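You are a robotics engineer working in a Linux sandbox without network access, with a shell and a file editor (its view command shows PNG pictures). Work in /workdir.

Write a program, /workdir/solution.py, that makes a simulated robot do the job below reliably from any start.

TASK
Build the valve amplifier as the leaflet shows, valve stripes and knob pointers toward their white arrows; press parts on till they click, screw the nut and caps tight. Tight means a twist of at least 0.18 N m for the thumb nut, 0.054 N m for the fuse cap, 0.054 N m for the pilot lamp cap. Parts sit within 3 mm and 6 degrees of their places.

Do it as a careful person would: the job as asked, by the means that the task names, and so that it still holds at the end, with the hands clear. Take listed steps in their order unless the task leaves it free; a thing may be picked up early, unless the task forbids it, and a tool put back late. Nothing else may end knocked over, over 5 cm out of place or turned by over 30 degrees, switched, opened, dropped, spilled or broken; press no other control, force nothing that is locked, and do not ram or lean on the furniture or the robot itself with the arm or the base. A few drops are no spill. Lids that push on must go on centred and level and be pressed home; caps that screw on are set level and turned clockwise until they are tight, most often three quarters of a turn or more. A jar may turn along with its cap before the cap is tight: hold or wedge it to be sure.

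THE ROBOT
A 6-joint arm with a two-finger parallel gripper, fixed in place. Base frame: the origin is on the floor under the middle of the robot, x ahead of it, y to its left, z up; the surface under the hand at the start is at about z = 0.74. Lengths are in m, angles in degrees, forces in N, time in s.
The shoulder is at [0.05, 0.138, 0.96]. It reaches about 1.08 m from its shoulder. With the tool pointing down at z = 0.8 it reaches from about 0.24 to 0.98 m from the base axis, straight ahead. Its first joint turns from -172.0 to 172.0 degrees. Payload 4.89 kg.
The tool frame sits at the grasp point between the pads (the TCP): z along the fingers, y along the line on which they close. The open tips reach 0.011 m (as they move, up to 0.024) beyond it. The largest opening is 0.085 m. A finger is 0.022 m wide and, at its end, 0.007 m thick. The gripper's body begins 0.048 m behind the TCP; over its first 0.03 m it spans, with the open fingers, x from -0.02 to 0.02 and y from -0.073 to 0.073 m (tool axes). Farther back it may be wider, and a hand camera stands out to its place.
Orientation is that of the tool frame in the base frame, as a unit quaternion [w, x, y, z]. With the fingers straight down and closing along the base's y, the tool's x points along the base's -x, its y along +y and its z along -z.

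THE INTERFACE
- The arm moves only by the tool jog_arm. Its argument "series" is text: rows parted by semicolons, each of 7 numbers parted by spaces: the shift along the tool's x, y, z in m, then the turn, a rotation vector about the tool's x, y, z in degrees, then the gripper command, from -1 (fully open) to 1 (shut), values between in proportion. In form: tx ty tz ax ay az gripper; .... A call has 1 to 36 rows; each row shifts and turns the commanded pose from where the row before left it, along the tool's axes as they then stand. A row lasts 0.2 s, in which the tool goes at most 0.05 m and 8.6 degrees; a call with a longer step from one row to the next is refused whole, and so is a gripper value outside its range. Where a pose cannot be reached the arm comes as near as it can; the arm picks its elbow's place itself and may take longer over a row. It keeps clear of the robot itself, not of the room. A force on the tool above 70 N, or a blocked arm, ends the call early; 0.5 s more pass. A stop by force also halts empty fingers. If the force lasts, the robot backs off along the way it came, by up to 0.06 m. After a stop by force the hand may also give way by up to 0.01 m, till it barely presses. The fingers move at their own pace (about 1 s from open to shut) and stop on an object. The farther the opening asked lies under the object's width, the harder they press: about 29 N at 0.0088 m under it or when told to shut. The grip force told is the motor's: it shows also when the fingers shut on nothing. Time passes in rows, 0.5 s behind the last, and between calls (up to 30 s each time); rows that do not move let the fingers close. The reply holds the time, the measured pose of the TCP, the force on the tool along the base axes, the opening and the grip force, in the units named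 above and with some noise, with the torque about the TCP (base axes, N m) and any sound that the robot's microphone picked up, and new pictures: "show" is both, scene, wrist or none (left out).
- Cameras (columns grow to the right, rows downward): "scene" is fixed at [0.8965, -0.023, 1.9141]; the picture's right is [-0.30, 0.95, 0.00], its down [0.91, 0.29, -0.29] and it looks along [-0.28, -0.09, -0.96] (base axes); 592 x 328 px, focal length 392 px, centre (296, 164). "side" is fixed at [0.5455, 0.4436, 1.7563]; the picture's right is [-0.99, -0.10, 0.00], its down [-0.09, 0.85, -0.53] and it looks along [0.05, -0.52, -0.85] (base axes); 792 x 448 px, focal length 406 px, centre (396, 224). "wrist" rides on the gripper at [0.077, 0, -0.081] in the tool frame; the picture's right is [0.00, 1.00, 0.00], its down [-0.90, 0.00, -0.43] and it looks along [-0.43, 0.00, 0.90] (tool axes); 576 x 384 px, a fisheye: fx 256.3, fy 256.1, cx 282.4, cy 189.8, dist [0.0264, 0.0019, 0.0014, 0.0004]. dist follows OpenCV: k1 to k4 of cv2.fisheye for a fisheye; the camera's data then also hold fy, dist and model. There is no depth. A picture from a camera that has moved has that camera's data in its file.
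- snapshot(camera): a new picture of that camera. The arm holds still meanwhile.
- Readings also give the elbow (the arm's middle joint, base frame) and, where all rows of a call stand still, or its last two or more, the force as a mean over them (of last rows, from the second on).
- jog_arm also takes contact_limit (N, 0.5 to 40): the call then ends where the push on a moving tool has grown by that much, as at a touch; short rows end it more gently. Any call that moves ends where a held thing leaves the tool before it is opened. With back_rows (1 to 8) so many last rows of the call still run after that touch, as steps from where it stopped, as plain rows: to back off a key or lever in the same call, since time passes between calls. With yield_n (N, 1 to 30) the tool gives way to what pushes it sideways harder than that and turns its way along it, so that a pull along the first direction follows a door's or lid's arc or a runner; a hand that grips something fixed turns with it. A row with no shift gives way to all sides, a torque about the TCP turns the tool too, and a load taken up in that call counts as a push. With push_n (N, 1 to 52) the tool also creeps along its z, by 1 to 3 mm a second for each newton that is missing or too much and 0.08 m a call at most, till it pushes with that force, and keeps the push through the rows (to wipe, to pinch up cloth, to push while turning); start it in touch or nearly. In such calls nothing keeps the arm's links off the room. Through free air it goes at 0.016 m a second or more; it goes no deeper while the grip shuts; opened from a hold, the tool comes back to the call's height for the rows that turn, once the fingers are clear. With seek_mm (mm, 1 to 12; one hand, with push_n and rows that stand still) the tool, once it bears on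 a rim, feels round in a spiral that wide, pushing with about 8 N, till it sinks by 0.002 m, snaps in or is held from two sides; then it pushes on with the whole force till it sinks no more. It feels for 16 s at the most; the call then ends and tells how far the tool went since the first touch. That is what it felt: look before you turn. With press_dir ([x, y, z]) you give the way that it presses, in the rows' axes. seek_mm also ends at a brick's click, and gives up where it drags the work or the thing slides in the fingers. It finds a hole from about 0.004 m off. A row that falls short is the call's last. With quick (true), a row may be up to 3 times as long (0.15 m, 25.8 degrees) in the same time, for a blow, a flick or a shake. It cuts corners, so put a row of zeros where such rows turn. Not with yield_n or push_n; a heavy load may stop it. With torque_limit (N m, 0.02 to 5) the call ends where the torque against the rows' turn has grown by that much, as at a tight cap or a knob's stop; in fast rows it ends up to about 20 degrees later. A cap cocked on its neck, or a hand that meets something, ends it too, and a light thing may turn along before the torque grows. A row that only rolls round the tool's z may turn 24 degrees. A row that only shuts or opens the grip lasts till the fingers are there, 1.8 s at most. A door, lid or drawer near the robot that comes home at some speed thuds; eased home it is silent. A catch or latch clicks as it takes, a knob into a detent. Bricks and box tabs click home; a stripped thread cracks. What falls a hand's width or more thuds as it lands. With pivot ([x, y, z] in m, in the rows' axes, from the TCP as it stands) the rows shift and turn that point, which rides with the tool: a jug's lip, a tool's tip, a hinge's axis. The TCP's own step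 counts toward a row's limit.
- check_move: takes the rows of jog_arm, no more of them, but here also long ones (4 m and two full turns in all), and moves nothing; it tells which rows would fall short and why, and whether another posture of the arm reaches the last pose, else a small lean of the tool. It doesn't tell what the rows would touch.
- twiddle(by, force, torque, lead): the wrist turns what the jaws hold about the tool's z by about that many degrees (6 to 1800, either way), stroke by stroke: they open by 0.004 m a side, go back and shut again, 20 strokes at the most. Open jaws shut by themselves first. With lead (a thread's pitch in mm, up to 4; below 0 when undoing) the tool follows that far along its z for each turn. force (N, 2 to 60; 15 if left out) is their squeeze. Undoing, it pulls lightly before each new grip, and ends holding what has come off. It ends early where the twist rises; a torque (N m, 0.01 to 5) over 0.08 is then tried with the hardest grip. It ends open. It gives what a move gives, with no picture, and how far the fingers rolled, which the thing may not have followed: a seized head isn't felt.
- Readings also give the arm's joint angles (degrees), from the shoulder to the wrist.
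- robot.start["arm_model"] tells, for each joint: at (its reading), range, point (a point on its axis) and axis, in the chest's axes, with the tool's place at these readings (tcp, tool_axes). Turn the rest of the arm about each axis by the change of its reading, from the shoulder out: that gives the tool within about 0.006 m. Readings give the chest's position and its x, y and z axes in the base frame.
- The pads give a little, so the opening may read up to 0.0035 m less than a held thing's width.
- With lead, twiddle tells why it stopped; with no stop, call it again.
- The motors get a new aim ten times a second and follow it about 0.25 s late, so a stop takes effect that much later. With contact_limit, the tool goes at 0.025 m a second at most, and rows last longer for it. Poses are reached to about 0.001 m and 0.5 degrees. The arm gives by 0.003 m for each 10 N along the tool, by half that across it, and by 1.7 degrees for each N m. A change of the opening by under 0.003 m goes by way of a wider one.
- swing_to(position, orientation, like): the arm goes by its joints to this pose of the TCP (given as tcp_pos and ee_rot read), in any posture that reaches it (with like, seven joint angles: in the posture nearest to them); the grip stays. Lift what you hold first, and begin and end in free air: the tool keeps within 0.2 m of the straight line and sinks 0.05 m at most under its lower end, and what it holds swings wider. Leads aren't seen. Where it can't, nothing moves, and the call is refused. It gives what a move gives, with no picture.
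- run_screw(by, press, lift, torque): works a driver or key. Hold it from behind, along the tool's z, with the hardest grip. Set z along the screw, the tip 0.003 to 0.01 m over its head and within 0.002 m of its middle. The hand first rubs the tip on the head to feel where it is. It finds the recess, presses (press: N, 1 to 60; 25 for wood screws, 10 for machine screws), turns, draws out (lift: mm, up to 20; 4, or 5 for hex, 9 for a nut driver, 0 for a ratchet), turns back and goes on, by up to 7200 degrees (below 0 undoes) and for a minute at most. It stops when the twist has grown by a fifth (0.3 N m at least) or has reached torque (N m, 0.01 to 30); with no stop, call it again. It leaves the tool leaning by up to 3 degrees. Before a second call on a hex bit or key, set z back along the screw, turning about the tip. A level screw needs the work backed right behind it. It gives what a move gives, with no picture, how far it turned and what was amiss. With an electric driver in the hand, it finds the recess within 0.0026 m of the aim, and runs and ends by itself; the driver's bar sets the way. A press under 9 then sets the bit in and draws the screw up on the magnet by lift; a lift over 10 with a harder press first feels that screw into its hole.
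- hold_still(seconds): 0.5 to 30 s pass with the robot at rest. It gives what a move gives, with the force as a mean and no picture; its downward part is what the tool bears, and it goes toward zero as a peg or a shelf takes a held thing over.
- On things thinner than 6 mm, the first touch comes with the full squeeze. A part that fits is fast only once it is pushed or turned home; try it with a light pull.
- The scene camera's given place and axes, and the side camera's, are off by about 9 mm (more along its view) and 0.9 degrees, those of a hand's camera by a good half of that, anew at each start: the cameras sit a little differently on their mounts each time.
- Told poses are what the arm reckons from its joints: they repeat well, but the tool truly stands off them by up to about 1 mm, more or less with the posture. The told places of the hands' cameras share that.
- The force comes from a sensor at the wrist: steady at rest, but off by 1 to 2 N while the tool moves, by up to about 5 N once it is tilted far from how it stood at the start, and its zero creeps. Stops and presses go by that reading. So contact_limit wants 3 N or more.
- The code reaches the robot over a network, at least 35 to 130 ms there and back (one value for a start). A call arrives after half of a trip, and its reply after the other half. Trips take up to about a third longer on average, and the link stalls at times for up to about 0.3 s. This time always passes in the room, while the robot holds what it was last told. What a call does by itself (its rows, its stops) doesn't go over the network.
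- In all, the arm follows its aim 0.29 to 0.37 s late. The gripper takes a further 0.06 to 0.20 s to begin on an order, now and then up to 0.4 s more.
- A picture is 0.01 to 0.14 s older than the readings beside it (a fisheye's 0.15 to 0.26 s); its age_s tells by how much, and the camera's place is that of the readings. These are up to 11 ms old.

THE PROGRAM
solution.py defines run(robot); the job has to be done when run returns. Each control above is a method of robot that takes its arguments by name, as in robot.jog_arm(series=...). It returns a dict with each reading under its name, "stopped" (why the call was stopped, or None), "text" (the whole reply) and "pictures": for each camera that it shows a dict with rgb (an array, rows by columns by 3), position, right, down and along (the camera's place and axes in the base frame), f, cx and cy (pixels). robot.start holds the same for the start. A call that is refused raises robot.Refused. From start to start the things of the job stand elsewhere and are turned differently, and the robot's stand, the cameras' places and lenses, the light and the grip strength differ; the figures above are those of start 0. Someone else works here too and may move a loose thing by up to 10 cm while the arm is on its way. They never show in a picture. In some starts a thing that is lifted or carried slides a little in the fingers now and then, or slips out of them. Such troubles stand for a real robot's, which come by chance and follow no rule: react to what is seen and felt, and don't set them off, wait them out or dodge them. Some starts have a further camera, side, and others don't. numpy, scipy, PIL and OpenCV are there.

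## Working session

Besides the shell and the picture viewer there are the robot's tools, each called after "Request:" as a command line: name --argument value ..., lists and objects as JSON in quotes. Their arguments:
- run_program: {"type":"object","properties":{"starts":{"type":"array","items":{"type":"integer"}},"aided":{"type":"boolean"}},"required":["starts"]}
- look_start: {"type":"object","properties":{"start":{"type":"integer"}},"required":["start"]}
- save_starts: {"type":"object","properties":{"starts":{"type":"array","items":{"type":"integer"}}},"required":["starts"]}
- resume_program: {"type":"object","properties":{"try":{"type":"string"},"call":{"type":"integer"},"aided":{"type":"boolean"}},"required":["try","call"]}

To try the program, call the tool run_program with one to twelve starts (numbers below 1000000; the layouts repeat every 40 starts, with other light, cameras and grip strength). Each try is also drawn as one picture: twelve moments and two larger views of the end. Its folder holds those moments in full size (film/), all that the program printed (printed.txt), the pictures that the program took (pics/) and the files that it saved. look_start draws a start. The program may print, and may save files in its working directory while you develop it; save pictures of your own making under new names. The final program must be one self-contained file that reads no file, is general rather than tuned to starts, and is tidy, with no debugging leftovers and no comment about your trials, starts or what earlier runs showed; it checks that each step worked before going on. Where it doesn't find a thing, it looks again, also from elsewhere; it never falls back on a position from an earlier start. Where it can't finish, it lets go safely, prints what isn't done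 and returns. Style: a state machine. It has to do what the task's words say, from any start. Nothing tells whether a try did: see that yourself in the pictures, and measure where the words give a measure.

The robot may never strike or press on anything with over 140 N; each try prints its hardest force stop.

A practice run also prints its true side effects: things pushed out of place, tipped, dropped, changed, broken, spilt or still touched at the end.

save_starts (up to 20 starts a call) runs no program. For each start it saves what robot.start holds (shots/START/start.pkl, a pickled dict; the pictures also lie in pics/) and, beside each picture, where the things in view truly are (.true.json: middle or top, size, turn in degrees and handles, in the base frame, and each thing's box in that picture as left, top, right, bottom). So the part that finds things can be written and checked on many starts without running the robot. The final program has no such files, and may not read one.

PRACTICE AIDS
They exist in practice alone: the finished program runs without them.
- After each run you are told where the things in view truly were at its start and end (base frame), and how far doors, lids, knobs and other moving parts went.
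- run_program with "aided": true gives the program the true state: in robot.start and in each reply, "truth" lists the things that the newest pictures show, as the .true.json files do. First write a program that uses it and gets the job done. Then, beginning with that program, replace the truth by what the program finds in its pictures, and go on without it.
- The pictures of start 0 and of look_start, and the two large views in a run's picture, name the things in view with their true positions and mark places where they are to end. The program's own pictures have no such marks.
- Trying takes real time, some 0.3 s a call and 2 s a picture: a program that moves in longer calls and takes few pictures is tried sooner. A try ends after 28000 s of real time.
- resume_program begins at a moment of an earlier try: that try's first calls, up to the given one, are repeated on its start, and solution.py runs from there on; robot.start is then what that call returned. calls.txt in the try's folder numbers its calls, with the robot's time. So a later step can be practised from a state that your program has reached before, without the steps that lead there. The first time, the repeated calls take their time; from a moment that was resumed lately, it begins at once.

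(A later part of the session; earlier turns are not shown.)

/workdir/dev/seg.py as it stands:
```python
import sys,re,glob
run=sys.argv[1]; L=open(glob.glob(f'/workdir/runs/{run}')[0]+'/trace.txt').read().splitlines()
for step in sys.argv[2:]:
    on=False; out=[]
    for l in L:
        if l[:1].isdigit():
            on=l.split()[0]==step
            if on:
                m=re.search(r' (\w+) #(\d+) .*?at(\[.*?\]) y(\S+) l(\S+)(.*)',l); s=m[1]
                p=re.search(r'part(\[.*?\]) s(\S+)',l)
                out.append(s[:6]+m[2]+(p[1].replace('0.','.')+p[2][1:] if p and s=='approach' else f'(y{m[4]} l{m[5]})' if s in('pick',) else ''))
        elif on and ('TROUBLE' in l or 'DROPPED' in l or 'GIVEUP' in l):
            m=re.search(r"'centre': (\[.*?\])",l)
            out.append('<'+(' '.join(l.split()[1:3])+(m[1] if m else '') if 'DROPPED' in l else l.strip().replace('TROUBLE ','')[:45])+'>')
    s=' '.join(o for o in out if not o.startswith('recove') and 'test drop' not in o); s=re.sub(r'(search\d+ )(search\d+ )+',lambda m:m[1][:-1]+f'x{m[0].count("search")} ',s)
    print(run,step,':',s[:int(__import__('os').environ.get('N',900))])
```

Request:
run_program --starts '[32,33,34,35,36,37,38,39]' --aided true

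```text
start 32: the program ran to its end; ended at 1111 s after 396 calls; force stops 0; side effects: none; picture: runs/027_start32/film.png
truly, at the start (base frame, m): amplifier chassis middle [0.629, -0.071, 0.793], turned -88.0 degrees; ring transformer middle [0.382, -0.22, 0.755], turned 172.0 degrees; clamping washer middle [0.471, 0.268, 0.773], turned -70.0 degrees; fuse middle [0.493, 0.208, 0.768], turned -70.0 degrees; rectifier valve middle [0.45, 0.328, 0.802], turned -50.0 degrees; power valve middle [0.535, 0.291, 0.794], turned -85.0 degrees; power valve middle [0.514, 0.351, 0.794], turned -40.0 degrees; small valve middle [0.578, 0.17, 0.783], turned -95.0 degrees; small valve middle [0.514, 0.147, 0.783], turned -60.0 degrees; valve shield middle [0.547, -0.463, 0.772], turned -86.0 degrees; valve shield middle [0.769, -0.421, 0.772], turned 33.0 degrees; can capacitor middle [0.501, -0.531, 0.765], turned -66.0 degrees; can capacitor middle [0.597, -0.537, 0.765], turned -176.0 degrees; red knob middle [0.366, -0.423, 0.75], turned 59.0 degrees; cream knob middle [0.453, -0.022, 0.75], turned 132.0 degrees; cream knob middle [0.481, -0.132, 0.75], turned -23.0 degrees
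truly, at the end (base frame, m): amplifier chassis middle [0.628, -0.071, 0.793], turned -88.0 degrees; ring transformer middle [0.681, 0.046, 0.812], turned 82.0 degrees; clamping washer middle [0.681, 0.046, 0.828], turned -57.0 degrees; fuse middle [0.608, 0.058, 0.814], turned -101.0 degrees; rectifier valve middle [0.692, -0.033, 0.84], turned -89.0 degrees; power valve middle [0.695, -0.108, 0.832], turned -88.0 degrees; power valve middle [0.698, -0.183, 0.832], turned -87.0 degrees; small valve middle [0.631, -0.195, 0.821], turned -87.0 degrees; small valve middle [0.628, -0.127, 0.821], turned -88.0 degrees; valve shield middle [0.628, -0.127, 0.829], turned -57.0 degrees; valve shield middle [0.631, -0.195, 0.829], turned 33.0 degrees; can capacitor middle [0.621, -0.004, 0.821], turned -6.0 degrees; can capacitor middle [0.625, -0.063, 0.821], turned -176.0 degrees; red knob middle [0.557, -0.019, 0.81], turned -88.0 degrees; cream knob middle [0.56, -0.079, 0.81], turned -87.0 degrees; cream knob middle [0.562, -0.139, 0.81], turned -87.0 degrees
left 0 [] 11set_down

start 33: the program ran to its end; ended at 1131 s after 399 calls; force stops 0; side effects: none; picture: runs/027_start33/film.png
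truly, at the start (base frame, m): amplifier chassis middle [0.534, -0.075, 0.793], turned 1.0 degrees; ring transformer middle [0.557, -0.311, 0.755], turned 75.0 degrees; clamping washer middle [0.551, 0.238, 0.773], turned -100.0 degrees; rectifier valve middle [0.562, 0.301, 0.802], turned -80.0 degrees; power valve middle [0.618, 0.226, 0.794], turned -115.0 degrees; power valve middle [0.629, 0.289, 0.794], turned -70.0 degrees; small valve middle [0.595, 0.1, 0.783], turned -125.0 degrees; small valve middle [0.528, 0.112, 0.783], turned -90.0 degrees; valve shield middle [0.82, -0.629, 0.772], turned 100.0 degrees; valve shield middle [0.676, -0.511, 0.772], turned -163.0 degrees; can capacitor middle [0.538, -0.222, 0.765], turned 136.0 degrees; can capacitor middle [0.614, -0.499, 0.765], turned 101.0 degrees; red knob middle [0.428, -0.211, 0.75], turned -174.0 degrees; cream knob middle [0.717, -0.321, 0.75], turned -170.0 degrees; cream knob middle [0.582, -0.386, 0.75], turned 160.0 degrees; black knob middle [0.443, -0.564, 0.75], turned -116.0 degrees
truly, at the end (base frame, m): amplifier chassis middle [0.533, -0.074, 0.793], turned 1.0 degrees; ring transformer middle [0.417, -0.018, 0.812], turned 75.0 degrees; clamping washer middle [0.417, -0.019, 0.828], turned -69.0 degrees; rectifier valve middle [0.497, -0.009, 0.84], turned 2.0 degrees; power valve middle [0.572, -0.007, 0.832], turned 1.0 degrees; power valve middle [0.647, -0.005, 0.832], turned 1.0 degrees; small valve middle [0.657, -0.073, 0.821], turned 1.0 degrees; small valve middle [0.589, -0.075, 0.821], turned 1.0 degrees; valve shield middle [0.657, -0.073, 0.829], turned 116.0 degrees; valve shield middle [0.589, -0.075, 0.829], turned 167.0 degrees; can capacitor middle [0.466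, -0.08, 0.821], turned 151.0 degrees; can capacitor middle [0.525, -0.076, 0.821], turned 101.0 degrees; red knob middle [0.48, -0.144, 0.81], turned 1.0 degrees; cream knob middle [0.54, -0.142, 0.81], turned 1.0 degrees; cream knob middle [0.6, -0.141, 0.81], turned 1.0 degrees; black knob middle [0.66, -0.139, 0.81], turned 1.0 degrees
left 0 [] 9pick:the fingers did not close on the cream knob; 19set_down

start 34: the program ran to its end; ended at 1209 s after 455 calls; force stops 0; side effects: none; picture: runs/027_start34/film.png
truly, at the start (base frame, m): amplifier chassis middle [0.708, -0.138, 0.793], turned -171.0 degrees; ring transformer middle [0.625, -0.36, 0.755], turned 121.0 degrees; clamping washer middle [0.602, 0.177, 0.773], turned -97.0 degrees; rectifier valve middle [0.61, 0.241, 0.802], turned -77.0 degrees; power valve middle [0.669, 0.169, 0.794], turned -112.0 degrees; power valve middle [0.677, 0.232, 0.794], turned -67.0 degrees; small valve middle [0.654, 0.042, 0.783], turned -122.0 degrees; small valve middle [0.586, 0.05, 0.783], turned -87.0 degrees; valve shield middle [0.476, -0.328, 0.772], turned -166.0 degrees; valve shield middle [0.775, -0.368, 0.772], turned 66.0 degrees; can capacitor middle [0.884, -0.318, 0.765], turned -138.0 degrees; can capacitor middle [0.715, -0.53, 0.765], turned -24.0 degrees; red knob middle [0.607, -0.565, 0.75], turned -112.0 degrees; cream knob middle [0.928, -0.481, 0.75], turned -119.0 degrees; cream knob middle [0.744, -0.306, 0.75], turned -96.0 degrees; black knob middle [0.882, -0.393, 0.75], turned 131.0 degrees
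truly, at the end (base frame, m): amplifier chassis middle [0.708, -0.138, 0.793], turned -171.0 degrees; ring transformer middle [0.831, -0.177, 0.812], turned 95.0 degrees; clamping washer middle [0.83, -0.177, 0.828], turned -95.0 degrees; rectifier valve middle [0.753, -0.198, 0.84], turned -172.0 degrees; power valve middle [0.679, -0.209, 0.832], turned -172.0 degrees; power valve middle [0.605, -0.221, 0.832], turned -171.0 degrees; small valve middle [0.585, -0.155, 0.821], turned -170.0 degrees; small valve middle [0.652, -0.144, 0.821], turned -171.0 degrees; valve shield middle [0.652, -0.144, 0.829], turned -166.0 degrees; valve shield middle [0.585, -0.155, 0.829], turned 96.0 degrees; can capacitor middle [0.716, -0.135, 0.821], turned -153.0 degrees; can capacitor middle [0.775, -0.123, 0.821], turned -24.0 degrees; red knob middle [0.752, -0.062, 0.81], turned -172.0 degrees; cream knob middle [0.633, -0.081, 0.81], turned -171.0 degrees; cream knob middle [0.693, -0.071, 0.81], turned -171.0 degrees; black knob middle [0.574, -0.09, 0.81], turned -172.0 degrees
left 0 [] 0pick:the fingers did not close on the transformer; 5pick:the fingers did not close on the lamp cap*2; 5search; 9set_down; 10search; 10set_down

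start 35: the program ran to its end; ended at 1238 s after 434 calls; force stops 0; side effects: none; picture: runs/027_start35/film.png
truly, at the start (base frame, m): amplifier chassis middle [0.713, -0.115, 0.793], turned -91.0 degrees; ring transformer middle [0.748, -0.353, 0.755], turned -93.0 degrees; clamping washer middle [0.564, 0.252, 0.773], turned -123.0 degrees; fuse middle [0.529, 0.199, 0.768], turned -123.0 degrees; rectifier valve middle [0.599, 0.306, 0.802], turned -103.0 degrees; power valve middle [0.621, 0.216, 0.794], turned -138.0 degrees; power valve middle [0.656, 0.269, 0.794], turned -93.0 degrees; small valve middle [0.552, 0.108, 0.783], turned -148.0 degrees; small valve middle [0.495, 0.145, 0.783], turned -113.0 degrees; valve shield middle [0.609, -0.501, 0.772], turned -102.0 degrees; valve shield middle [0.576, -0.395, 0.772], turned -150.0 degrees; can capacitor middle [0.428, -0.387, 0.765], turned -4.0 degrees; can capacitor middle [0.466, -0.558, 0.765], turned -56.0 degrees; red knob middle [0.564, -0.149, 0.75], turned 133.0 degrees; cream knob middle [0.528, -0.208, 0.75], turned 90.0 degrees; cream knob middle [0.64, -0.354, 0.75], turned -24.0 degrees
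truly, at the end (base frame, m): amplifier chassis middle [0.712, -0.115, 0.793], turned -91.0 degrees; ring transformer middle [0.771, 0.0, 0.812], turned -64.0 degrees; clamping washer middle [0.772, -0.001, 0.828], turned 127.0 degrees; rectifier valve middle [0.779, -0.081, 0.84], turned -92.0 degrees; power valve middle [0.777, -0.156, 0.832], turned -91.0 degrees; power valve middle [0.776, -0.231, 0.832], turned -91.0 degrees; small valve middle [0.708, -0.239, 0.821], turned -90.0 degrees; small valve middle [0.709, -0.171, 0.821], turned -90.0 degrees; valve shield middle [0.708, -0.239, 0.829], turned -88.0 degrees; valve shield middle [0.709, -0.171, 0.829], turned -135.0 degrees; can capacitor middle [0.709, -0.047, 0.821], turned 116.0 degrees; can capacitor middle [0.71, -0.107, 0.821], turned -56.0 degrees; red knob middle [0.645, -0.059, 0.81], turned -91.0 degrees; cream knob middle [0.644, -0.119, 0.81], turned -89.0 degrees; cream knob middle [0.643, -0.179, 0.81], turned -91.0 degrees; black knob middle [0.642, -0.239, 0.81], turned -91.0 degrees
left 0 [] 0pick:the fingers met something on the way down; 5set_down; 6set_down; 10set_down

start 36: the program ran to its end; ended at 1213 s after 436 calls; force stops 0; side effects: none; picture: runs/027_start36/film.png
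truly, at the start (base frame, m): amplifier chassis middle [0.777, -0.012, 0.793], turned -87.0 degrees; ring transformer middle [0.726, -0.266, 0.755], turned 65.0 degrees; clamping washer middle [0.651, 0.357, 0.773], turned -95.0 degrees; fuse middle [0.645, 0.293, 0.768], turned -95.0 degrees; rectifier valve middle [0.657, 0.42, 0.802], turned -75.0 degrees; power valve middle [0.719, 0.35, 0.794], turned -110.0 degrees; power valve middle [0.725, 0.414, 0.794], turned -65.0 degrees; small valve middle [0.707, 0.223, 0.783], turned -120.0 degrees; small valve middle [0.639, 0.229, 0.783], turned -85.0 degrees; valve shield middle [0.642, -0.521, 0.772], turned -42.0 degrees; valve shield middle [0.883, -0.239, 0.772], turned 169.0 degrees; can capacitor middle [0.701, -0.423, 0.765], turned -149.0 degrees; can capacitor middle [0.723, -0.351, 0.765], turned -23.0 degrees; red knob middle [0.955, -0.258, 0.75], turned -55.0 degrees; cream knob middle [0.584, -0.332, 0.75], turned -171.0 degrees; cream knob middle [0.809, -0.457, 0.75], turned 12.0 degrees
truly, at the end (base frame, m): amplifier chassis middle [0.776, -0.012, 0.793], turned -87.0 degrees; ring transformer middle [0.829, 0.105, 0.812], turned 80.0 degrees; clamping washer middle [0.829, 0.105, 0.828], turned -97.0 degrees; rectifier valve middle [0.84, 0.026, 0.84], turned -87.0 degrees; power valve middle [0.844, -0.049, 0.832], turned -87.0 degrees; power valve middle [0.847, -0.124, 0.832], turned -87.0 degrees; small valve middle [0.78, -0.136, 0.821], turned -87.0 degrees; small valve middle [0.777, -0.068, 0.821], turned -86.0 degrees; valve shield middle [0.777, -0.068, 0.829], turned -14.0 degrees; valve shield middle [0.78, -0.136, 0.829], turned 168.0 degrees; can capacitor middle [0.774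, -0.004, 0.821], turned -167.0 degrees; can capacitor middle [0.769, 0.055, 0.821], turned 96.0 degrees; red knob middle [0.706, 0.04, 0.81], turned -88.0 degrees; cream knob middle [0.708, -0.02, 0.81], turned -87.0 degrees; cream knob middle [0.711, -0.08, 0.81], turned -87.0 degrees; black knob middle [0.714, -0.14, 0.81], turned -88.0 degrees
left 0 [] 7search; 7set_down; 10withdraw; 12aim:the part has slipped out of the fingers; 12search; 18set_down

start 37: the program ran to its end; ended at 1205 s after 428 calls; force stops 0; side effects: none; picture: runs/027_start37/film.png
truly, at the start (base frame, m): amplifier chassis middle [0.611, -0.211, 0.793], turned -93.0 degrees; ring transformer middle [0.482, -0.443, 0.755], turned 66.0 degrees; clamping washer middle [0.441, 0.154, 0.773], turned -106.0 degrees; fuse middle [0.423, 0.093, 0.768], turned -106.0 degrees; rectifier valve middle [0.459, 0.216, 0.802], turned -86.0 degrees; power valve middle [0.506, 0.135, 0.794], turned -121.0 degrees; power valve middle [0.524, 0.196, 0.794], turned -76.0 degrees; small valve middle [0.47, 0.012, 0.783], turned -131.0 degrees; small valve middle [0.405, 0.032, 0.783], turned -96.0 degrees; valve shield middle [0.763, -0.557, 0.772], turned 157.0 degrees; valve shield middle [0.334, -0.663, 0.772], turned -13.0 degrees; can capacitor middle [0.403, -0.723, 0.765], turned 180.0 degrees; can capacitor middle [0.566, -0.73, 0.765], turned 150.0 degrees; red knob middle [0.44, -0.634, 0.75], turned 86.0 degrees; cream knob middle [0.596, -0.6, 0.75], turned -60.0 degrees; cream knob middle [0.303, -0.432, 0.75], turned 99.0 degrees
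truly, at the end (base frame, m): amplifier chassis middle [0.61, -0.211, 0.793], turned -93.0 degrees; ring transformer middle [0.675, -0.1, 0.812], turned -24.0 degrees; clamping washer middle [0.674, -0.099, 0.828], turned -64.0 degrees; fuse middle [0.603, -0.08, 0.814], turned -121.0 degrees; rectifier valve middle [0.677, -0.18, 0.84], turned -93.0 degrees; power valve middle [0.673, -0.255, 0.832], turned -93.0 degrees; power valve middle [0.669, -0.329, 0.832], turned -93.0 degrees; small valve middle [0.601, -0.335, 0.821], turned -93.0 degrees; small valve middle [0.604, -0.267, 0.821], turned -92.0 degrees; valve shield middle [0.601, -0.335, 0.829], turned 157.0 degrees; valve shield middle [0.604, -0.267, 0.829], turned 17.0 degrees; can capacitor middle [0.609, -0.143, 0.821], turned -111.0 degrees; can capacitor middle [0.608, -0.203, 0.821], turned -180.0 degrees; red knob middle [0.545, -0.152, 0.81], turned -93.0 degrees; cream knob middle [0.538, -0.272, 0.81], turned -93.0 degrees; cream knob middle [0.541, -0.212, 0.81], turned -93.0 degrees
left 0 [] 11pick:the fingers did not close on the capacitor; 11set_down; 12set_down

start 38: the program ran to its end; ended at 1100 s after 391 calls; force stops 0; side effects: none; picture: runs/027_start38/film.png
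truly, at the start (base frame, m): amplifier chassis middle [0.6, -0.168, 0.793], turned -92.0 degrees; ring transformer middle [0.7, -0.38, 0.755], turned -88.0 degrees; clamping washer middle [0.55, 0.168, 0.773], turned -83.0 degrees; fuse middle [0.558, 0.105, 0.768], turned -83.0 degrees; rectifier valve middle [0.543, 0.232, 0.802], turned -63.0 degrees; power valve middle [0.618, 0.176, 0.794], turned -98.0 degrees; power valve middle [0.61, 0.24, 0.794], turned -53.0 degrees; small valve middle [0.633, 0.049, 0.783], turned -108.0 degrees; small valve middle [0.566, 0.041, 0.783], turned -73.0 degrees; valve shield middle [0.539, -0.438, 0.772], turned 58.0 degrees; valve shield middle [0.665, -0.661, 0.772], turned 41.0 degrees; can capacitor middle [0.562, -0.578, 0.765], turned -81.0 degrees; can capacitor middle [0.469, -0.377, 0.765], turned -13.0 degrees; red knob middle [0.686, -0.568, 0.75], turned -45.0 degrees; cream knob middle [0.385, -0.079, 0.75], turned 75.0 degrees; cream knob middle [0.463, -0.608, 0.75], turned 61.0 degrees
truly, at the end (base frame, m): amplifier chassis middle [0.6, -0.168, 0.793], turned -92.0 degrees; ring transformer middle [0.661, -0.054, 0.812], turned 167.0 degrees; clamping washer middle [0.661, -0.054, 0.828], turned -72.0 degrees; fuse middle [0.59, -0.037, 0.814], turned -113.0 degrees; rectifier valve middle [0.667, -0.135, 0.84], turned -93.0 degrees; power valve middle [0.664, -0.209, 0.832], turned -91.0 degrees; power valve middle [0.662, -0.284, 0.832], turned -91.0 degrees; small valve middle [0.594, -0.291, 0.821], turned -90.0 degrees; small valve middle [0.596, -0.224, 0.821], turned -92.0 degrees; valve shield middle [0.596, -0.224, 0.829], turned 87.0 degrees; valve shield middle [0.594, -0.291, 0.829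], turned 56.0 degrees; can capacitor middle [0.598, -0.16, 0.821], turned -84.0 degrees; can capacitor middle [0.598, -0.1, 0.821], turned -12.0 degrees; red knob middle [0.533, -0.111, 0.81], turned -93.0 degrees; cream knob middle [0.531, -0.171, 0.81], turned -92.0 degrees; cream knob middle [0.53, -0.231, 0.81], turned -91.0 degrees
left 0 []

start 39: the program ran to its end; ended at 1095 s after 396 calls; force stops 0; side effects: none; picture: runs/027_start39/film.png
truly, at the start (base frame, m): amplifier chassis middle [0.689, -0.021, 0.793], turned -91.0 degrees; ring transformer middle [0.792, -0.486, 0.755], turned -80.0 degrees; clamping washer middle [0.655, 0.337, 0.773], turned -75.0 degrees; fuse middle [0.671, 0.275, 0.768], turned -75.0 degrees; rectifier valve middle [0.638, 0.399, 0.802], turned -55.0 degrees; power valve middle [0.72, 0.355, 0.794], turned -90.0 degrees; power valve middle [0.703, 0.417, 0.794], turned -45.0 degrees; small valve middle [0.754, 0.231, 0.783], turned -100.0 degrees; small valve middle [0.688, 0.213, 0.783], turned -65.0 degrees; valve shield middle [0.613, -0.248, 0.772], turned -23.0 degrees; valve shield middle [0.505, -0.35, 0.772], turned -43.0 degrees; can capacitor middle [0.609, -0.48, 0.765], turned 103.0 degrees; can capacitor middle [0.785, -0.236, 0.765], turned -132.0 degrees; red knob middle [0.43, -0.403, 0.75], turned 37.0 degrees; cream knob middle [0.499, -0.199, 0.75], turned 52.0 degrees; cream knob middle [0.512, -0.258, 0.75], turned -103.0 degrees
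truly, at the end (base frame, m): amplifier chassis middle [0.688, -0.021, 0.793], turned -91.0 degrees; ring transformer middle [0.748, 0.094, 0.812], turned -49.0 degrees; clamping washer middle [0.748, 0.094, 0.828], turned -93.0 degrees; fuse middle [0.676, 0.11, 0.814], turned -119.0 degrees; rectifier valve middle [0.755, 0.013, 0.84], turned -94.0 degrees; power valve middle [0.754, -0.062, 0.832], turned -91.0 degrees; power valve middle [0.753, -0.137, 0.832], turned -91.0 degrees; small valve middle [0.685, -0.145, 0.821], turned -90.0 degrees; small valve middle [0.686, -0.077, 0.821], turned -91.0 degrees; valve shield middle [0.685, -0.145, 0.829], turned 6.0 degrees; valve shield middle [0.686, -0.077, 0.829], turned -42.0 degrees; can capacitor middle [0.685, 0.047, 0.821], turned 103.0 degrees; can capacitor middle [0.686, -0.013, 0.821], turned -132.0 degrees; red knob middle [0.621, 0.035, 0.81], turned -90.0 degrees; cream knob middle [0.62, -0.025, 0.81], turned -90.0 degrees; cream knob middle [0.619, -0.085, 0.81], turned -91.0 degrees
left 0 [] 0set_down
```

```bash
cd /workdir && cp -r src dev/src_v4 && ls runs | tail -20 && wc -l src/*.py && cat build.sh
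```

```text
024_start23
025_start24
025_start25
025_start26
025_start27
025_start28
025_start29
025_start30
025_start31
026_start14
026_start25
026_start31
027_start32
027_start33
027_start34
027_start35
027_start36
027_start37
027_start38
027_start39
  106 src/a_base.py
  131 src/b_things.py
  126 src/c_view.py
  155 src/d_fit.py
  192 src/e_find.py
  100 src/k_kin.py
  262 src/l_world.py
   78 src/m_arm.py
  183 src/n_plan.py
  515 src/p_job.py
 1848 total
#!/bin/sh
cd /workdir; if [ "$1" = final ]; then cat src/*.py > solution.py; else cat src/*.py dev/trace.py > solution.py; fi; python3 -m py_compile solution.py
```

```bash
cd /workdir && cat src/p_job.py
```

```text
# ---------------------------------------------------------------- the job

# How a part may have moved in the fingers, each with the gain in fit that it takes to believe it:
# it sinks, it swings between the pads, or, if it has a round belly, it rolls.
SLIDES = ((0.1, dict(x=0.002, y=0.001, z=0.016)), (0.16, dict(x=0.012, z=0.012, lean=10)),
          (0.14, dict(x=0.004, y=0.008, lean=4, roll=9)))


class Job:
    """The state machine. Each state is a method that gives the state to follow."""

    def __init__(self, robot):
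        self.arm, self.camera, self.world = Arm(robot), Camera(), World()
        self.todo, self.faults = list(STEPS), []
        self.views, self.doubtful = [], []
        self.part = self.grasp = None
        self.held = None    # the held part's pose from the tool
        self.width = 0.0    # what the fingers measured when they shut on it
        self.spin = 0.0     # the heading of its mark from the tool
        self.turned = 0.0   # how far it has been screwed on
        self.fallen = set()  # the kinds of which one may have fallen over
        self.failed, self.empty = [], []   # in this step: grips that were blocked, and places where nothing was
        self.tries = Counter()

    def run(self):
        state = self.survey
        while state:
            try:
                state = state()
            except Trouble as trouble:
                print(f"{state.__name__}: {trouble}")
                state = self.recover

    @property
    def step(self):
        return self.todo[0]

    def attempt(self, what, limit):
        """Counts a try at something in this step, and tells whether it is still allowed."""
        self.tries[what] += 1
        return self.tries[what] <= limit

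    # ------------------------------------------------------------ moving and looking

    def look(self):
        return View(self.arm.picture(), self.camera, self.arm.pose, self.arm.width)

    def route_to(self, goal):
        width, load = self.arm.opening, np.zeros((0, 3))
        if self.held:
            kind = self.part.kind
            width = self.width
            load = self.held.to_world(np.vstack([circle(kind.radius, UP * z, 10) for z in np.linspace(0, kind.height, 3)]))
        return plan_route(self.world, self.arm.pose, unwound(goal), width, load)

    def travel(self, goal):
        corners = self.route_to(goal)
        if corners is None:
            raise Trouble("there is no free way")
        poses = []
        for start, end in zip(corners, corners[1:]):
            if not close(start, end, 0.002, 1):
                poses += between(start, end, 0.03 if self.held else 0.045) + [end]
        if not self.arm.follow(poses or corners[-1:]):
            raise Trouble(f"the arm did not get there ({self.arm.reply['stopped']})")

    def rise(self, height, **options):
        if not self.arm.move(self.arm.pose.raised(height), step=0.012, **options):
            raise Trouble(f"the hand did not come up ({self.arm.reply['stopped']})")

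    def feel_down(self, depth, step=0.002):
        """Lowers the tool until it meets something. Tells whether it went all the way."""
        return self.arm.move(self.arm.pose.raised(-depth), step=step, contact_limit=6)

    def let_go(self):
        self.held = None
        self.arm.grip(self.width + RELEASE)

    # ------------------------------------------------------------ getting to know the table

    def survey(self):
        """Looks over the table from high up; each pose is checked against the walls seen so far."""
        self.arm.opening = FULL_OPENING
        self.arm.move(self.arm.pose.at_height(1.15))
        self.world, self.views = World(), []
        for azimuth, lean in ((-8, 0), (-40, 0), (-40, -30), (-8, -30), (24, -30), (24, 0)):
            pose = Pose(along(azimuth) * (0.6 if lean else 0.5) + UP * 1.15, azimuth, lean)
            if self.views and self.world.room(pose, FULL_OPENING) < 0.01:
                continue
            self.arm.move(unwound(pose))
            self.views.append(self.look())
            if len(self.views) <= 2:
                self.camera.mat = mat_tint(self.views[0])
                self.world.table, self.world.table_half = find_table(self.views)
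        self.read_furniture()
        return self.calibrate

    def read_furniture(self):
        world, plan = self.world, Plan(self.views)
        world.table, world.table_half = find_table(self.views)
        on_table = world.inside_table(plan.points) > 0.04
        world.chassis = world.chassis or find_chassis(plan)
        world.rack, world.leaflet = find_rack(plan, on_table), find_leaflet(plan, on_table)
        if not (world.chassis and world.rack and world.leaflet):
            raise Trouble("the chassis, the rack or the leaflet does not show")

    def calibrate(self):
        """Learns how the camera sits on the hand, from views of the chassis on all sides."""
        chassis = self.world.chassis
        views = [view for view in self.views if spacing(view.at, chassis.at) < 0.35]
        base = base_angle(chassis.at)
        for height, turns in ((0.98, (135, 45, -45, -135)), (0.885, (-135, -45, 45, 135))):
            for yaw in base + np.array(turns):
                poses = (Pose(chassis.at + along(yaw) * shift, yaw).at_height(height) for shift in (0.03, 0.0, -0.04))
                pose = next((pose for pose in poses if self.world.room(pose, FULL_OPENING) > 0.02), None)
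                if pose and self.route_to(pose):
                    self.travel(pose)
                    views.append(self.look())
        self.world.chassis, miss = calibrate(views, self.camera, chassis)
        if miss > 0.4:
            raise Trouble("the views of the chassis do not agree")
        self.camera.doubt = 3
        return self.take_stock

    def take_stock(self):
        self.read_furniture()
        world = self.world
        world.parts = [Part(kind, world.in_rack(slot), "rack", 1.0) for kind, slot in RACK_SLOTS]
        self.doubtful = refresh(self.views, world, (0.62, -0.25), (0.55, 0.7))
        world.map_table(Plan(self.views))
        self.views = []
        return self.choose

    # ------------------------------------------------------------ fetching a part

    def choose(self):
        """Picks the part for the next step, the likeliest and nearest of its kind."""
        if not self.todo:
            return self.finish
        self.world.sort_twins()
        parts = [part for part in self.world.parts if part.kind is self.step.kind and part.place in ("loose", "rack")]
        if not parts or self.part and self.part.place == "lost" and self.tries["search"] < 6:
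            return self.search
        if self.part not in parts:
            self.part = max(parts, key=lambda part: (min(part.score, 0.5), -np.hypot(*part.pose.at[:2])))
        return self.approach

    def search(self):
        """Looks for a missing part: where something like it showed, where it last was, then all over the table."""
        if not self.attempt("search", 40):
            return self.finish
        kind, count, world = self.step.kind, self.tries["search"] - 1, self.world
        hints = [part.pose.at for part in self.doubtful if part.kind.colour == kind.colour and part.score > 0.24]
        last = self.part.pose if self.part and self.part.kind.colour == kind.colour else world.chassis
        points = search_points(world, [last.at] if kind in self.fallen else hints[:4], last.at_height(TABLE).at)
        if count >= len(points):
            self.fallen.add(kind)
        point = points[count % len(points)]
        pose = vantage(world, point, (0.0, 70.0, -70.0)[count % 3])
        if pose is None:
            return self.search
        self.arm.opening = FULL_OPENING
        self.travel(pose)
        if kind not in self.fallen:
            refresh([self.look()], world, point[:2], (0.25, 0.25))
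        elif found := find_lost(self.look(), world, self.step, point, self.empty):
            self.part = found
            world.parts.append(found)
        return self.choose

    def approach(self):
        """Goes over the part and looks at it and at what stands round it."""
        if not self.attempt("approach", 24):
            return self.finish
        part, arm = self.part, self.arm
        grasp = plan_grasp(self.world, part, self.step, arm.pose, self.failed)
        if grasp is None:
            return self.make_room
        arm.opening = max(grasp.opening, 0.04)
        self.travel(above(grasp.pose, part))
        if not (self.inspect_racked if part.place == "rack" else self.inspect_loose)(self.look()):
            return self.choose
        self.grasp = plan_grasp(self.world, part, self.step, arm.pose, self.failed)
        if self.grasp is None or not close(above(self.grasp.pose, part), arm.pose, 0.012, 30):
            return self.approach
        return self.pick

    def make_room(self):
        """Turns to a part that stands in the way of the chosen one, so that it is moved aside first."""
        other = next(in_the_way(self.world, self.part, self.step, self.arm.pose), None)
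        if other is None:
            self.world.forget(self.part)
            raise Trouble(f"there is no room to grip the {self.part.kind.name}")
        self.part = other
        return self.approach

    def inspect_loose(self, view):
        """Measures the chosen part from close by. Tells whether it is there and is the right one."""
        part, world, wanted = self.part, self.world, self.part.kind
        unsteady = part.fallen or part.kind not in LOOSE
        if not unsteady:
            refresh([view], world, part.pose.at[:2], (0.16, 0.16))
        for cap, knob in TWINS:
            if part.kind in (cap, knob) and not part.pose.lean:
                pose = examine([view], world, knob, part.pose, x=0.008, y=0.008).pose
                part.contrast = read_mark(view, knob, pose)[1]
        world.sort_twins()
        if unsteady:
            seen = find_near(view, world, part)
        else:
            seen = examine([view], world, part.kind, Pose(part.pose.at), x=0.008, y=0.008)
            seen = seen if seen.score > 0.33 else None
        if seen is None or part not in world.parts:
            world.forget(part)
            self.empty += [part.point(0.5)] * part.fallen
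            return False
        facing, part.pose, part.score = part.pose.yaw, seen.pose, seen.score
        if part.kind.mark and not part.pose.lean:
            yaw, part.contrast = read_mark(view, part.kind, part.pose)
            part.pose = replace(part.pose, yaw=yaw if part.contrast > MARK_CONTRAST else facing + 110.0)
            if part.contrast < MARK_CONTRAST and part.kind is wanted:
                part.fallen = True
                return False
        return part.kind is wanted

    def inspect_racked(self, view):
        part, world = self.part, self.world
        rack, score = align([view], RACK_OUTLINE, world.rack, x=0.004, y=0.004, yaw=1.5)
        if score < 0.35:
            self.find_again("rack")
            return False
        world.carry_along("rack", rack)
        pose, score = align([view], part_outline(part.kind), Pose(part.pose.at), x=0.002, y=0.002, pull=0.05)
        if score > 0.4:
            part.pose = replace(pose, yaw=part.pose.yaw)
        if part.kind.mark:
            yaw, contrast = read_mark(view, part.kind, pose)
            if contrast > MARK_CONTRAST:
                part.pose = replace(pose, yaw=yaw)
        return True

    def find_again(self, place):
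        """Looks from higher up for the chassis or the rack, which is not where it was."""
        point = getattr(self.world, place).at
        for side in (0.0, 60.0, -60.0):
            pose = vantage(self.world, point, side)
            if pose is None:
                continue
            self.travel(pose.at_height(1.1))
            view = self.look()
            plan = Plan([view], point[:2], (0.32, 0.32))
            if place == "rack":
                found = find_rack(plan, self.world.inside_table(plan.points) > 0.04)
            elif found := find_chassis(plan):
                found = relocate(view, found, found.at) or found
            if found:
                return self.world.carry_along(place, found)
        raise Trouble(f"the {place} does not show")

    def close_on(self, grasp):
        """Lowers the fingers round the part and shuts them."""
        part, arm = self.part, self.arm
        arm.opening = grasp.opening
        arm.settle(above(grasp.pose, part))
        self.feel_down(arm.pose.at[2] - grasp.pose.at[2], step=0.005)
        if arm.pose.at[2] > grasp.pose.at[2] + 0.003:
            self.failed.append(grasp.pose)
            raise Trouble("the fingers met something on the way down")
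        width = part.kind.width * MM
        arm.grip(width - SQUEEZE)
        least, most = (0.8 * width, 2 * part.kind.radius) if grasp.tilt else (width, width)
        if not least - 0.0025 < arm.width < most + 0.0025:
            if not self.attempt("miss", 1):
                self.empty.append(part.point(0.5))
                self.lose()
            raise Trouble(f"the fingers did not close on the {part.kind.name}")
        tool = arm.pose
        self.held = Pose(tool.to_local(part.pose.at) * [1, 0, 1], 0.0, grasp.tilt - tool.lean)
        self.width, self.spin, part.place = arm.width, part.pose.yaw - tool.yaw, "hand"

    def gripping(self):
        return abs(self.arm.width - self.width) < 0.0025

    def lose(self):
        """Gives the part up as fallen, somewhere near the hand."""
        self.world.forget(self.part)
        self.fallen.add(self.part.kind)
        self.held, self.part.pose, self.part.place = None, self.arm.pose, "lost"
        self.tries["search"] = 0

    def pick(self):
        self.close_on(self.grasp)
        self.rise(0.03, contact_limit=20)
        return self.aim if self.grasp.direct else self.set_down

    def resting_places(self):
        """Poses in which to leave the held part on a bare patch of the table, the best first."""
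        world, yaw = self.world, self.arm.pose.yaw
        radius = np.hypot(*world.bare[:, :2].T)
        spots = world.bare[(radius > 0.42) & (radius < 0.78) & world.in_work_area(world.bare)]
        cost = spacing(spots, self.arm.pose.at) + 5 * ramp(world.gap(spots + UP * 0.005), 0.085, 0.03) \
            + ramp(world.wall_gap(spots), 0.2, 0.1) + ramp(world.inside_table(spots), 0.1, 0.05)
        return [self.part.kind.resting(spot, yaw + turn, self.grasp.righted)
                for spot in spots[np.argsort(cost)][:600:10] for turn in sorted(steps(180.0, 45.0), key=abs)]

    def set_down(self):
        """Leaves the part where it can be gripped afresh, and righted if it still lies."""
        part, world = self.part, self.world
        for place in self.resting_places():
            tool = off_floor(unwound(holding(self.held, place)), self.width, TABLE + 0.002)
            after = Part(part.kind, Pose(place.at, place.yaw + 180.0 * (place.lean < 0), abs(place.lean)))
            if after.pose.lean <= STEEP:
                after.pose = Pose(place.at, place.yaw + self.spin).at_height(TABLE)
            if world.room(tool, self.width + RELEASE) > 0.01 and self.route_to(tool.raised(0.08)) \
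                    and (not after.pose.lean or any(righting_grips(world, after, tool))):
                break
        else:
            raise Trouble("there is no free place for it")
        self.travel(tool.raised(0.08))
        self.arm.settle(tool.raised(0.04), contact_limit=6)
        self.feel_down(0.06, step=0.003)
        self.let_go()
        part.pose, part.place = after.pose, "loose"
        self.rise(0.05)
        return self.choose

    # ------------------------------------------------------------ fitting it

    @property
    def foot_height(self):
        """Of the held part, in millimetres above the plate."""
        return (self.arm.pose.to_world(self.held.at)[2] - self.world.chassis.at[2]) / MM

    def tool_for(self, height, yaw):
        """The tool's pose that has the held part over its place. A mark decides the yaw."""
        step = self.step
        if step.kind.mark:
            yaw += wrap(self.world.chassis.yaw + step.facing - self.spin - yaw)
        return holding(self.held, Pose(seat_point(self.world, step, height), yaw))

    def measure_held(self, view, far):
        """Finds how the part sits in the fingers now; `far` if it may have slid a long way."""
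        kind, tool = self.part.kind, view.tool
        if not self.gripping():
            raise Trouble(f"the {kind.name} is not in the fingers as it was")
        if kind in (BULB, FUSE):
            return
        outline = part_outline(kind)
        expected = Pose(tool.to_world(self.held.at), *tool.angles + self.held.angles)
        pose, score = align([view], outline, expected, x=0.002, y=0.001, pull=0.03)
        for margin, spans in SLIDES[:3 if kind is RECTIFIER else 2] if far else ():
            slid, better = align([view], outline, expected, **spans, pull=0.03)
            if better > score + margin:
                pose, score = slid, better
        yaw, contrast = read_mark(view, kind, pose) if kind.mark else (tool.yaw, 1.0)
        if score < 0.22 or contrast < MARK_CONTRAST:
            raise Trouble(f"the {kind.name} does not show well in the fingers")
        self.held, self.spin = Pose(tool.to_local(pose.at), *pose.angles - tool.angles), yaw - tool.yaw

    def aim(self):
        """Holds the part just over its place, and measures both in one picture."""
        if not self.attempt("aim", 12):
            return self.finish
        step, world, arm = self.step, self.world, self.arm
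        yaws = [arm.pose.yaw] if step.kind.mark else arm.pose.yaw + steps(180.0, 15.0)
        costs = [placing_cost(world, step, tool) + abs(unwound(tool).yaw - arm.pose.yaw) / 150
                 for tool in (self.tool_for(step.seat, yaw) for yaw in yaws)]
        if min(costs) == np.inf:
            return self.set_down
        self.travel(self.tool_for(max(step.entry + 14, 26), yaws[np.argmin(costs)]))
        view = self.look()
        self.measure_held(view, far=True)
        if chassis := relocate(view, world.chassis, seat_point(world, step)):
            world.carry_along("chassis", chassis)
        elif self.attempt("find the chassis", 1 + self.tries["withdraw"]):
            self.find_again("chassis")
            return self.aim
        goal = self.tool_for(self.foot_height, arm.pose.yaw)
        return self.insert if close(goal, arm.pose, 0.005, 8) else self.aim

    def insert(self):
        """Lowers the part on to its seat, and feels round for the way in if it sticks."""
        step, arm = self.step, self.arm
        arm.sounds.clear()
        arm.settle(self.tool_for(step.entry + 5, arm.pose.yaw), contact_limit=6)
        if step.kind.mark:
            self.feel_down((self.foot_height - step.seat - 6) * MM)
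            self.true_up()
        for seek in (0, 3, 5, None):
            self.feel_down((self.foot_height - step.seat + 4) * MM)
            if not self.gripping():
                raise Trouble(f"the {step.kind.name} is not in the fingers as it was")
            if self.foot_height < step.seat + 2.5 - 1.5 * min(step.kind.tips, 0):
                return {"click": self.press, "screw": self.screw}.get(step.fastening, self.release)
            if seek:
                arm.send([[0] * 6] * 3, push_n=8, seek_mm=seek)
        return self.withdraw

    def true_up(self):
        """Turns the part, started on its fitting, till its mark points at the arrow."""
        for _ in range(3):
            self.measure_held(self.look(), far=False)
            error = wrap(self.world.chassis.yaw + self.step.facing - self.spin - self.arm.pose.yaw)
            if abs(error) > 0.7:
                self.arm.move(replace(self.arm.pose, yaw=self.arm.pose.yaw + error))
            if abs(error) < 2.5:
                return
        raise Trouble("its mark does not come to the arrow")

    def press(self):
        """Pushes the part home, a little harder each time, till it clicks."""
        start = self.arm.pose
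        for depth in (0.004, 0.008):
            pushed = start.raised(-depth)
            self.arm.follow([*between(start, pushed, 0.0015), pushed, pushed, *between(pushed, start, 0.003)])
            if any("snap" in sound for sound in self.arm.sounds):
                return self.release
        return self.withdraw

    def screw(self):
        """Turns the part till it is tight. If that comes far too soon it is cocked, and is undone."""
        step, arm = self.step, self.arm
        thread = 360.0 * step.travel / step.pitch
        for margin in (0.06,) * (1 + int(thread / 1000)) + (0.04, 0.025):
            arm.call("twiddle", by=1080, force=15, torque=step.torque + margin, lead=step.pitch)
            arm.opening = arm.width
            self.turned += abs(arm.reply.get("fingers rolled", 0.0))
            if "torque asked" in (arm.reply["stopped"] or ""):
                if self.turned > 0.5 * thread:
                    return self.release
                arm.call("twiddle", by=-self.turned - 180.0, force=15, lead=-step.pitch)
                self.turned = 0.0
                break
        arm.grip(step.kind.width * MM - SQUEEZE)
        return self.withdraw

    def withdraw(self):
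        """Lifts the part off for a new try. One that is on its seat and holds against a light pull is fast."""
        if not self.attempt("withdraw", 5):
            return self.finish
        step, height = self.step, self.foot_height
        if self.arm.move(self.arm.pose.raised((step.entry + 8 - height) * MM), step=0.002, contact_limit=8):
            return self.aim
        if not self.gripping():
            raise Trouble(f"the {step.kind.name} stayed behind")
        if step.fastening == "click" and self.foot_height < step.seat + 3:
            return self.release
        return self.screw if step.fastening == "screw" else self.withdraw

    def release(self):
        part, step = self.part, self.step
        self.let_go()
        part.pose = Pose(seat_point(self.world, step, step.seat - step.travel), self.world.chassis.yaw + step.facing)
        part.place = "chassis"
        self.rise(max(part.kind.height - part.kind.tips * MM + 0.012, 0.035))
        return self.check

    def check(self):
        """Looks whether the part sits where it should; if it doesn't seem to, the fingers have to tell."""
        part, view = self.part, self.look()
        self.world.carry_along("chassis", relocate(view, self.world.chassis, part.pose.at) or self.world.chassis)
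        pose, score = align([view], part_outline(part.kind), Pose(part.pose.at, view.tool.yaw), y=0.001, z=0.008, pull=0.03)
        if (score < 0.3 or pose.at[2] > part.pose.at[2] + 0.0025) and self.attempt("regrip", 2):
            return self.regrip
        if part.kind.mark and abs(error := wrap(read_mark(view, part.kind, pose)[0] - part.pose.yaw)) > 6:
            self.faults.append(f"the {part.kind.name} has clicked in {error:.0f} degrees off its arrow")
        self.todo.pop(0)
        self.tries.clear()
        self.part, self.turned, self.failed, self.empty = None, 0.0, [], []
        return self.choose

    def regrip(self):
        """Takes hold of the part in its place again, to fasten it or to fit it anew."""
        part = self.part
        self.grasp = Grasp(grip_pose(part.kind, part.pose.raised(-min(part.kind.tips * MM, 0)).at, self.arm.pose.yaw),
                           self.width + RELEASE)
        self.close_on(self.grasp)
        return self.screw if self.step.fastening == "screw" else self.withdraw

    # ------------------------------------------------------------ trouble, and the end

    def recover(self):
        """Goes on with the part if the fingers still have it, and otherwise looks for it again."""
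        arm, part = self.arm, self.part
        if not self.attempt("recover", 10):
            return self.finish
        if not self.world.parts:
            return self.survey
        if self.held and self.gripping():
            if spacing(arm.pose.at, seat_point(self.world, self.step)) < 0.015 and self.foot_height < self.step.entry + 5:
                return self.withdraw
            return self.aim if self.grasp.direct and self.tries["recover"] % 2 else self.set_down
        if part and part.place in ("hand", "chassis"):
            self.lose()
        arm.grip(max(arm.opening, arm.width + 0.008))
        arm.move(lifted(arm.pose, 0.9), step=0.012)
        return self.choose

    def finish(self):
        """Leaves a part that is still in the fingers at rest, takes the hand clear, and tells what isn't done."""
        if self.held:
            try:
                self.set_down()
            except Trouble:
                self.feel_down(self.arm.pose.at[2] - TABLE, step=0.004)
                self.let_go()
        self.arm.move(lifted(self.arm.pose, 1.05), step=0.02)
        for fault in self.faults + [f"the {step.kind.name} is not fitted" for step in self.todo]:
            print(f"not done: {fault}")


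def run(robot):
    Job(robot).run()
```

```bash
cd /workdir && ./build.sh && cat dev/trace.py && python3 dev/seg.py 027_start34 5 | head -60
```

```text
# ======== development trace
import pickle as _pk, time as _tm, traceback as _tb, sys as _sys
_LOG=open('trace.txt','w'); _VIEWS=[]; _ST={'s':'','job':None}; _print=print
def _p(*a): _print(*a,file=_LOG,flush=True)
print=_p
def _f(v,s=1,n=1): return '['+' '.join(f'{x*s:.{n}f}' for x in v)+']'
_call=Arm.call
def call(self,control,**k):
    _call(self,control,**k); r=self.reply; j=_ST['job']; _ST['n']=_ST.get('n',0)+1
    if r['stopped'] or r.get('heard') or control!='jog_arm' or 'push_n' in k:
        ex=' '.join(f'{a.split()[-1]}={b}' for a,b in r.items() if a in('heard','fingers rolled') or 'since' in a or 'went' in a)
        why=(r['stopped'] or '').split('; the commanded')[0].replace('stopped in row','row').replace('the force on the tool changed by as much as was asked','touch')
        _p(f"      #{_ST['n']} {control[:3]}{' seek' if 'seek_mm' in k else ''} F{_f(r['force'])} w{r['gripper_width']*1e3:.1f} h{j.foot_height if j and j.held and j.world.chassis else 0:.1f}",why[:150],ex)
Arm.call=call
_settle=Arm.settle
def settle(self,pose,**k):
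    n=_ST['n']; r=_settle(self,pose,**k); _p(f"      settle n{_ST['n']-n} e{_f(self.pose.at-pose.at,1e3)} {self.pose.yaw-pose.yaw:.1f} {self.pose.lean-pose.lean:.1f}"); return r
Arm.settle=settle
_fd=Job.feel_down
def feel_down(self,depth,step=0.002):
    a=self.arm.pose; r=_fd(self,depth,step); _p(f'      down {depth*1e3:.1f} went{_f(self.arm.pose.at-a.at,1e3)}'); return r
Job.feel_down=feel_down
_look=Job.look
def look(self):
    v=_look(self); pic=dict(self.arm.reply['pictures']['wrist']); pic['rgb']=cv2.imencode('.png',pic['rgb'])[1]
    P=lambda p:p and (p.at,p.yaw,p.lean,p.roll)
    _VIEWS.append(dict(state=_ST['s'],n=_ST['n'],step=20-len(self.todo),pic=pic,tool=P(v.tool),opening=v.opening,held=P(self.held),part=self.part and (self.part.kind.name,P(self.part.pose),self.part.place),mount=self.camera.mount.copy(),mat=self.camera.mat,chassis=P(self.world.chassis),rack=P(self.world.rack),leaflet=P(self.world.leaflet),table=(P(self.world.table),self.world.table_half),parts=[(p.kind.name,P(p.pose),p.place) for p in self.world.parts],truth=self.arm.reply.get('truth')))
    return v
Job.look=look
_align=align
def align(views,outline,pose,**k):
    q,s=_align(views,outline,pose,**k)
    who=_sys._getframe(1).f_code.co_name
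    if who in('measure_held','check','inspect_racked'): _p(f'      {who} d{_f(pose.to_local(q.at),1e3)} yaw{q.yaw-pose.yaw:.1f} lean{q.lean-pose.lean:.1f},{q.roll-pose.roll:.1f} s{s:.2f}')
    return q,s
_mark=read_mark
def read_mark(view,kind,pose):
    a,c=_mark(view,kind,pose); _p(f'      mark {wrap(a-view.tool.yaw):.1f} c{c:.2f}'); return a,c
_rel=relocate
def relocate(view,ch,near):
    q=_rel(view,ch,near); _p('      relocate',q and f'd{_f(q.to_world(ch.to_local(near))-near,1e3)} yaw{q.yaw-ch.yaw:.2f}'); return q
def _run(self):
    _ST['job']=self; state=self.survey; t0=_tm.time(); log=Counter()
    while state:
        _ST['s']=n=state.__name__; a=self.arm; p=a.pose
        if n in('search','withdraw','regrip','set_down','make_room'): log[f'{20-len(self.todo)}{n}']+=1
        if n!='choose': _p(f"{20-len(self.todo)} {self.todo[0].kind.name if self.todo else ''} {n} #{_ST.get('n',0)} t{a.reply['clock']:.0f} r{_tm.time()-t0:.0f} at{_f(p.at,1,3)} y{p.yaw:.0f} l{p.lean:.0f} w{a.width*1e3:.1f}"+(f" h{self.foot_height:.1f} held{_f(self.held.at,1e3)}" if self.held else '')+(f" part{_f(self.part.pose.at,1,3)} s{self.part.score:.2f}" if n in('approach','pick') else ''))
        try: state=state()
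        except Trouble as e:
            log[f'{20-len(self.todo)}{n}:{e}'[:70]]+=1; _p('   TROUBLE',e); state=self.recover
        if n=='take_stock': _p('   stock',_f(self.camera.mount,1e3),' '.join(f'{p.kind.name}:{p.score:.2f}' for p in self.world.parts if p.place=='loose'))
    _print('left',len(self.todo),self.faults,'; '.join(f'{k}*{v}' if v>1 else k for k,v in log.items())[:500] if 'PROB' not in globals() else '')
def run(robot):
    try: _run(Job(robot))
    finally: _pk.dump(_VIEWS,open('views.pkl','wb'))
027_start34 5 : approa120[.707 -.439 .740].61 approa122[.608 -.564 .740].57 pick124(y58 l-0) <the fingers did not close on the lamp cap> approa131[.605 -.567 .740].52 pick133(y58 l0) <the fingers did not close on the lamp cap> search140 approa142[.605 -.561 .740].43 approa144[.710 -.437 .740].55 pick146(y-13 l-0) aim150 insert152 screw156 releas157 check159
```

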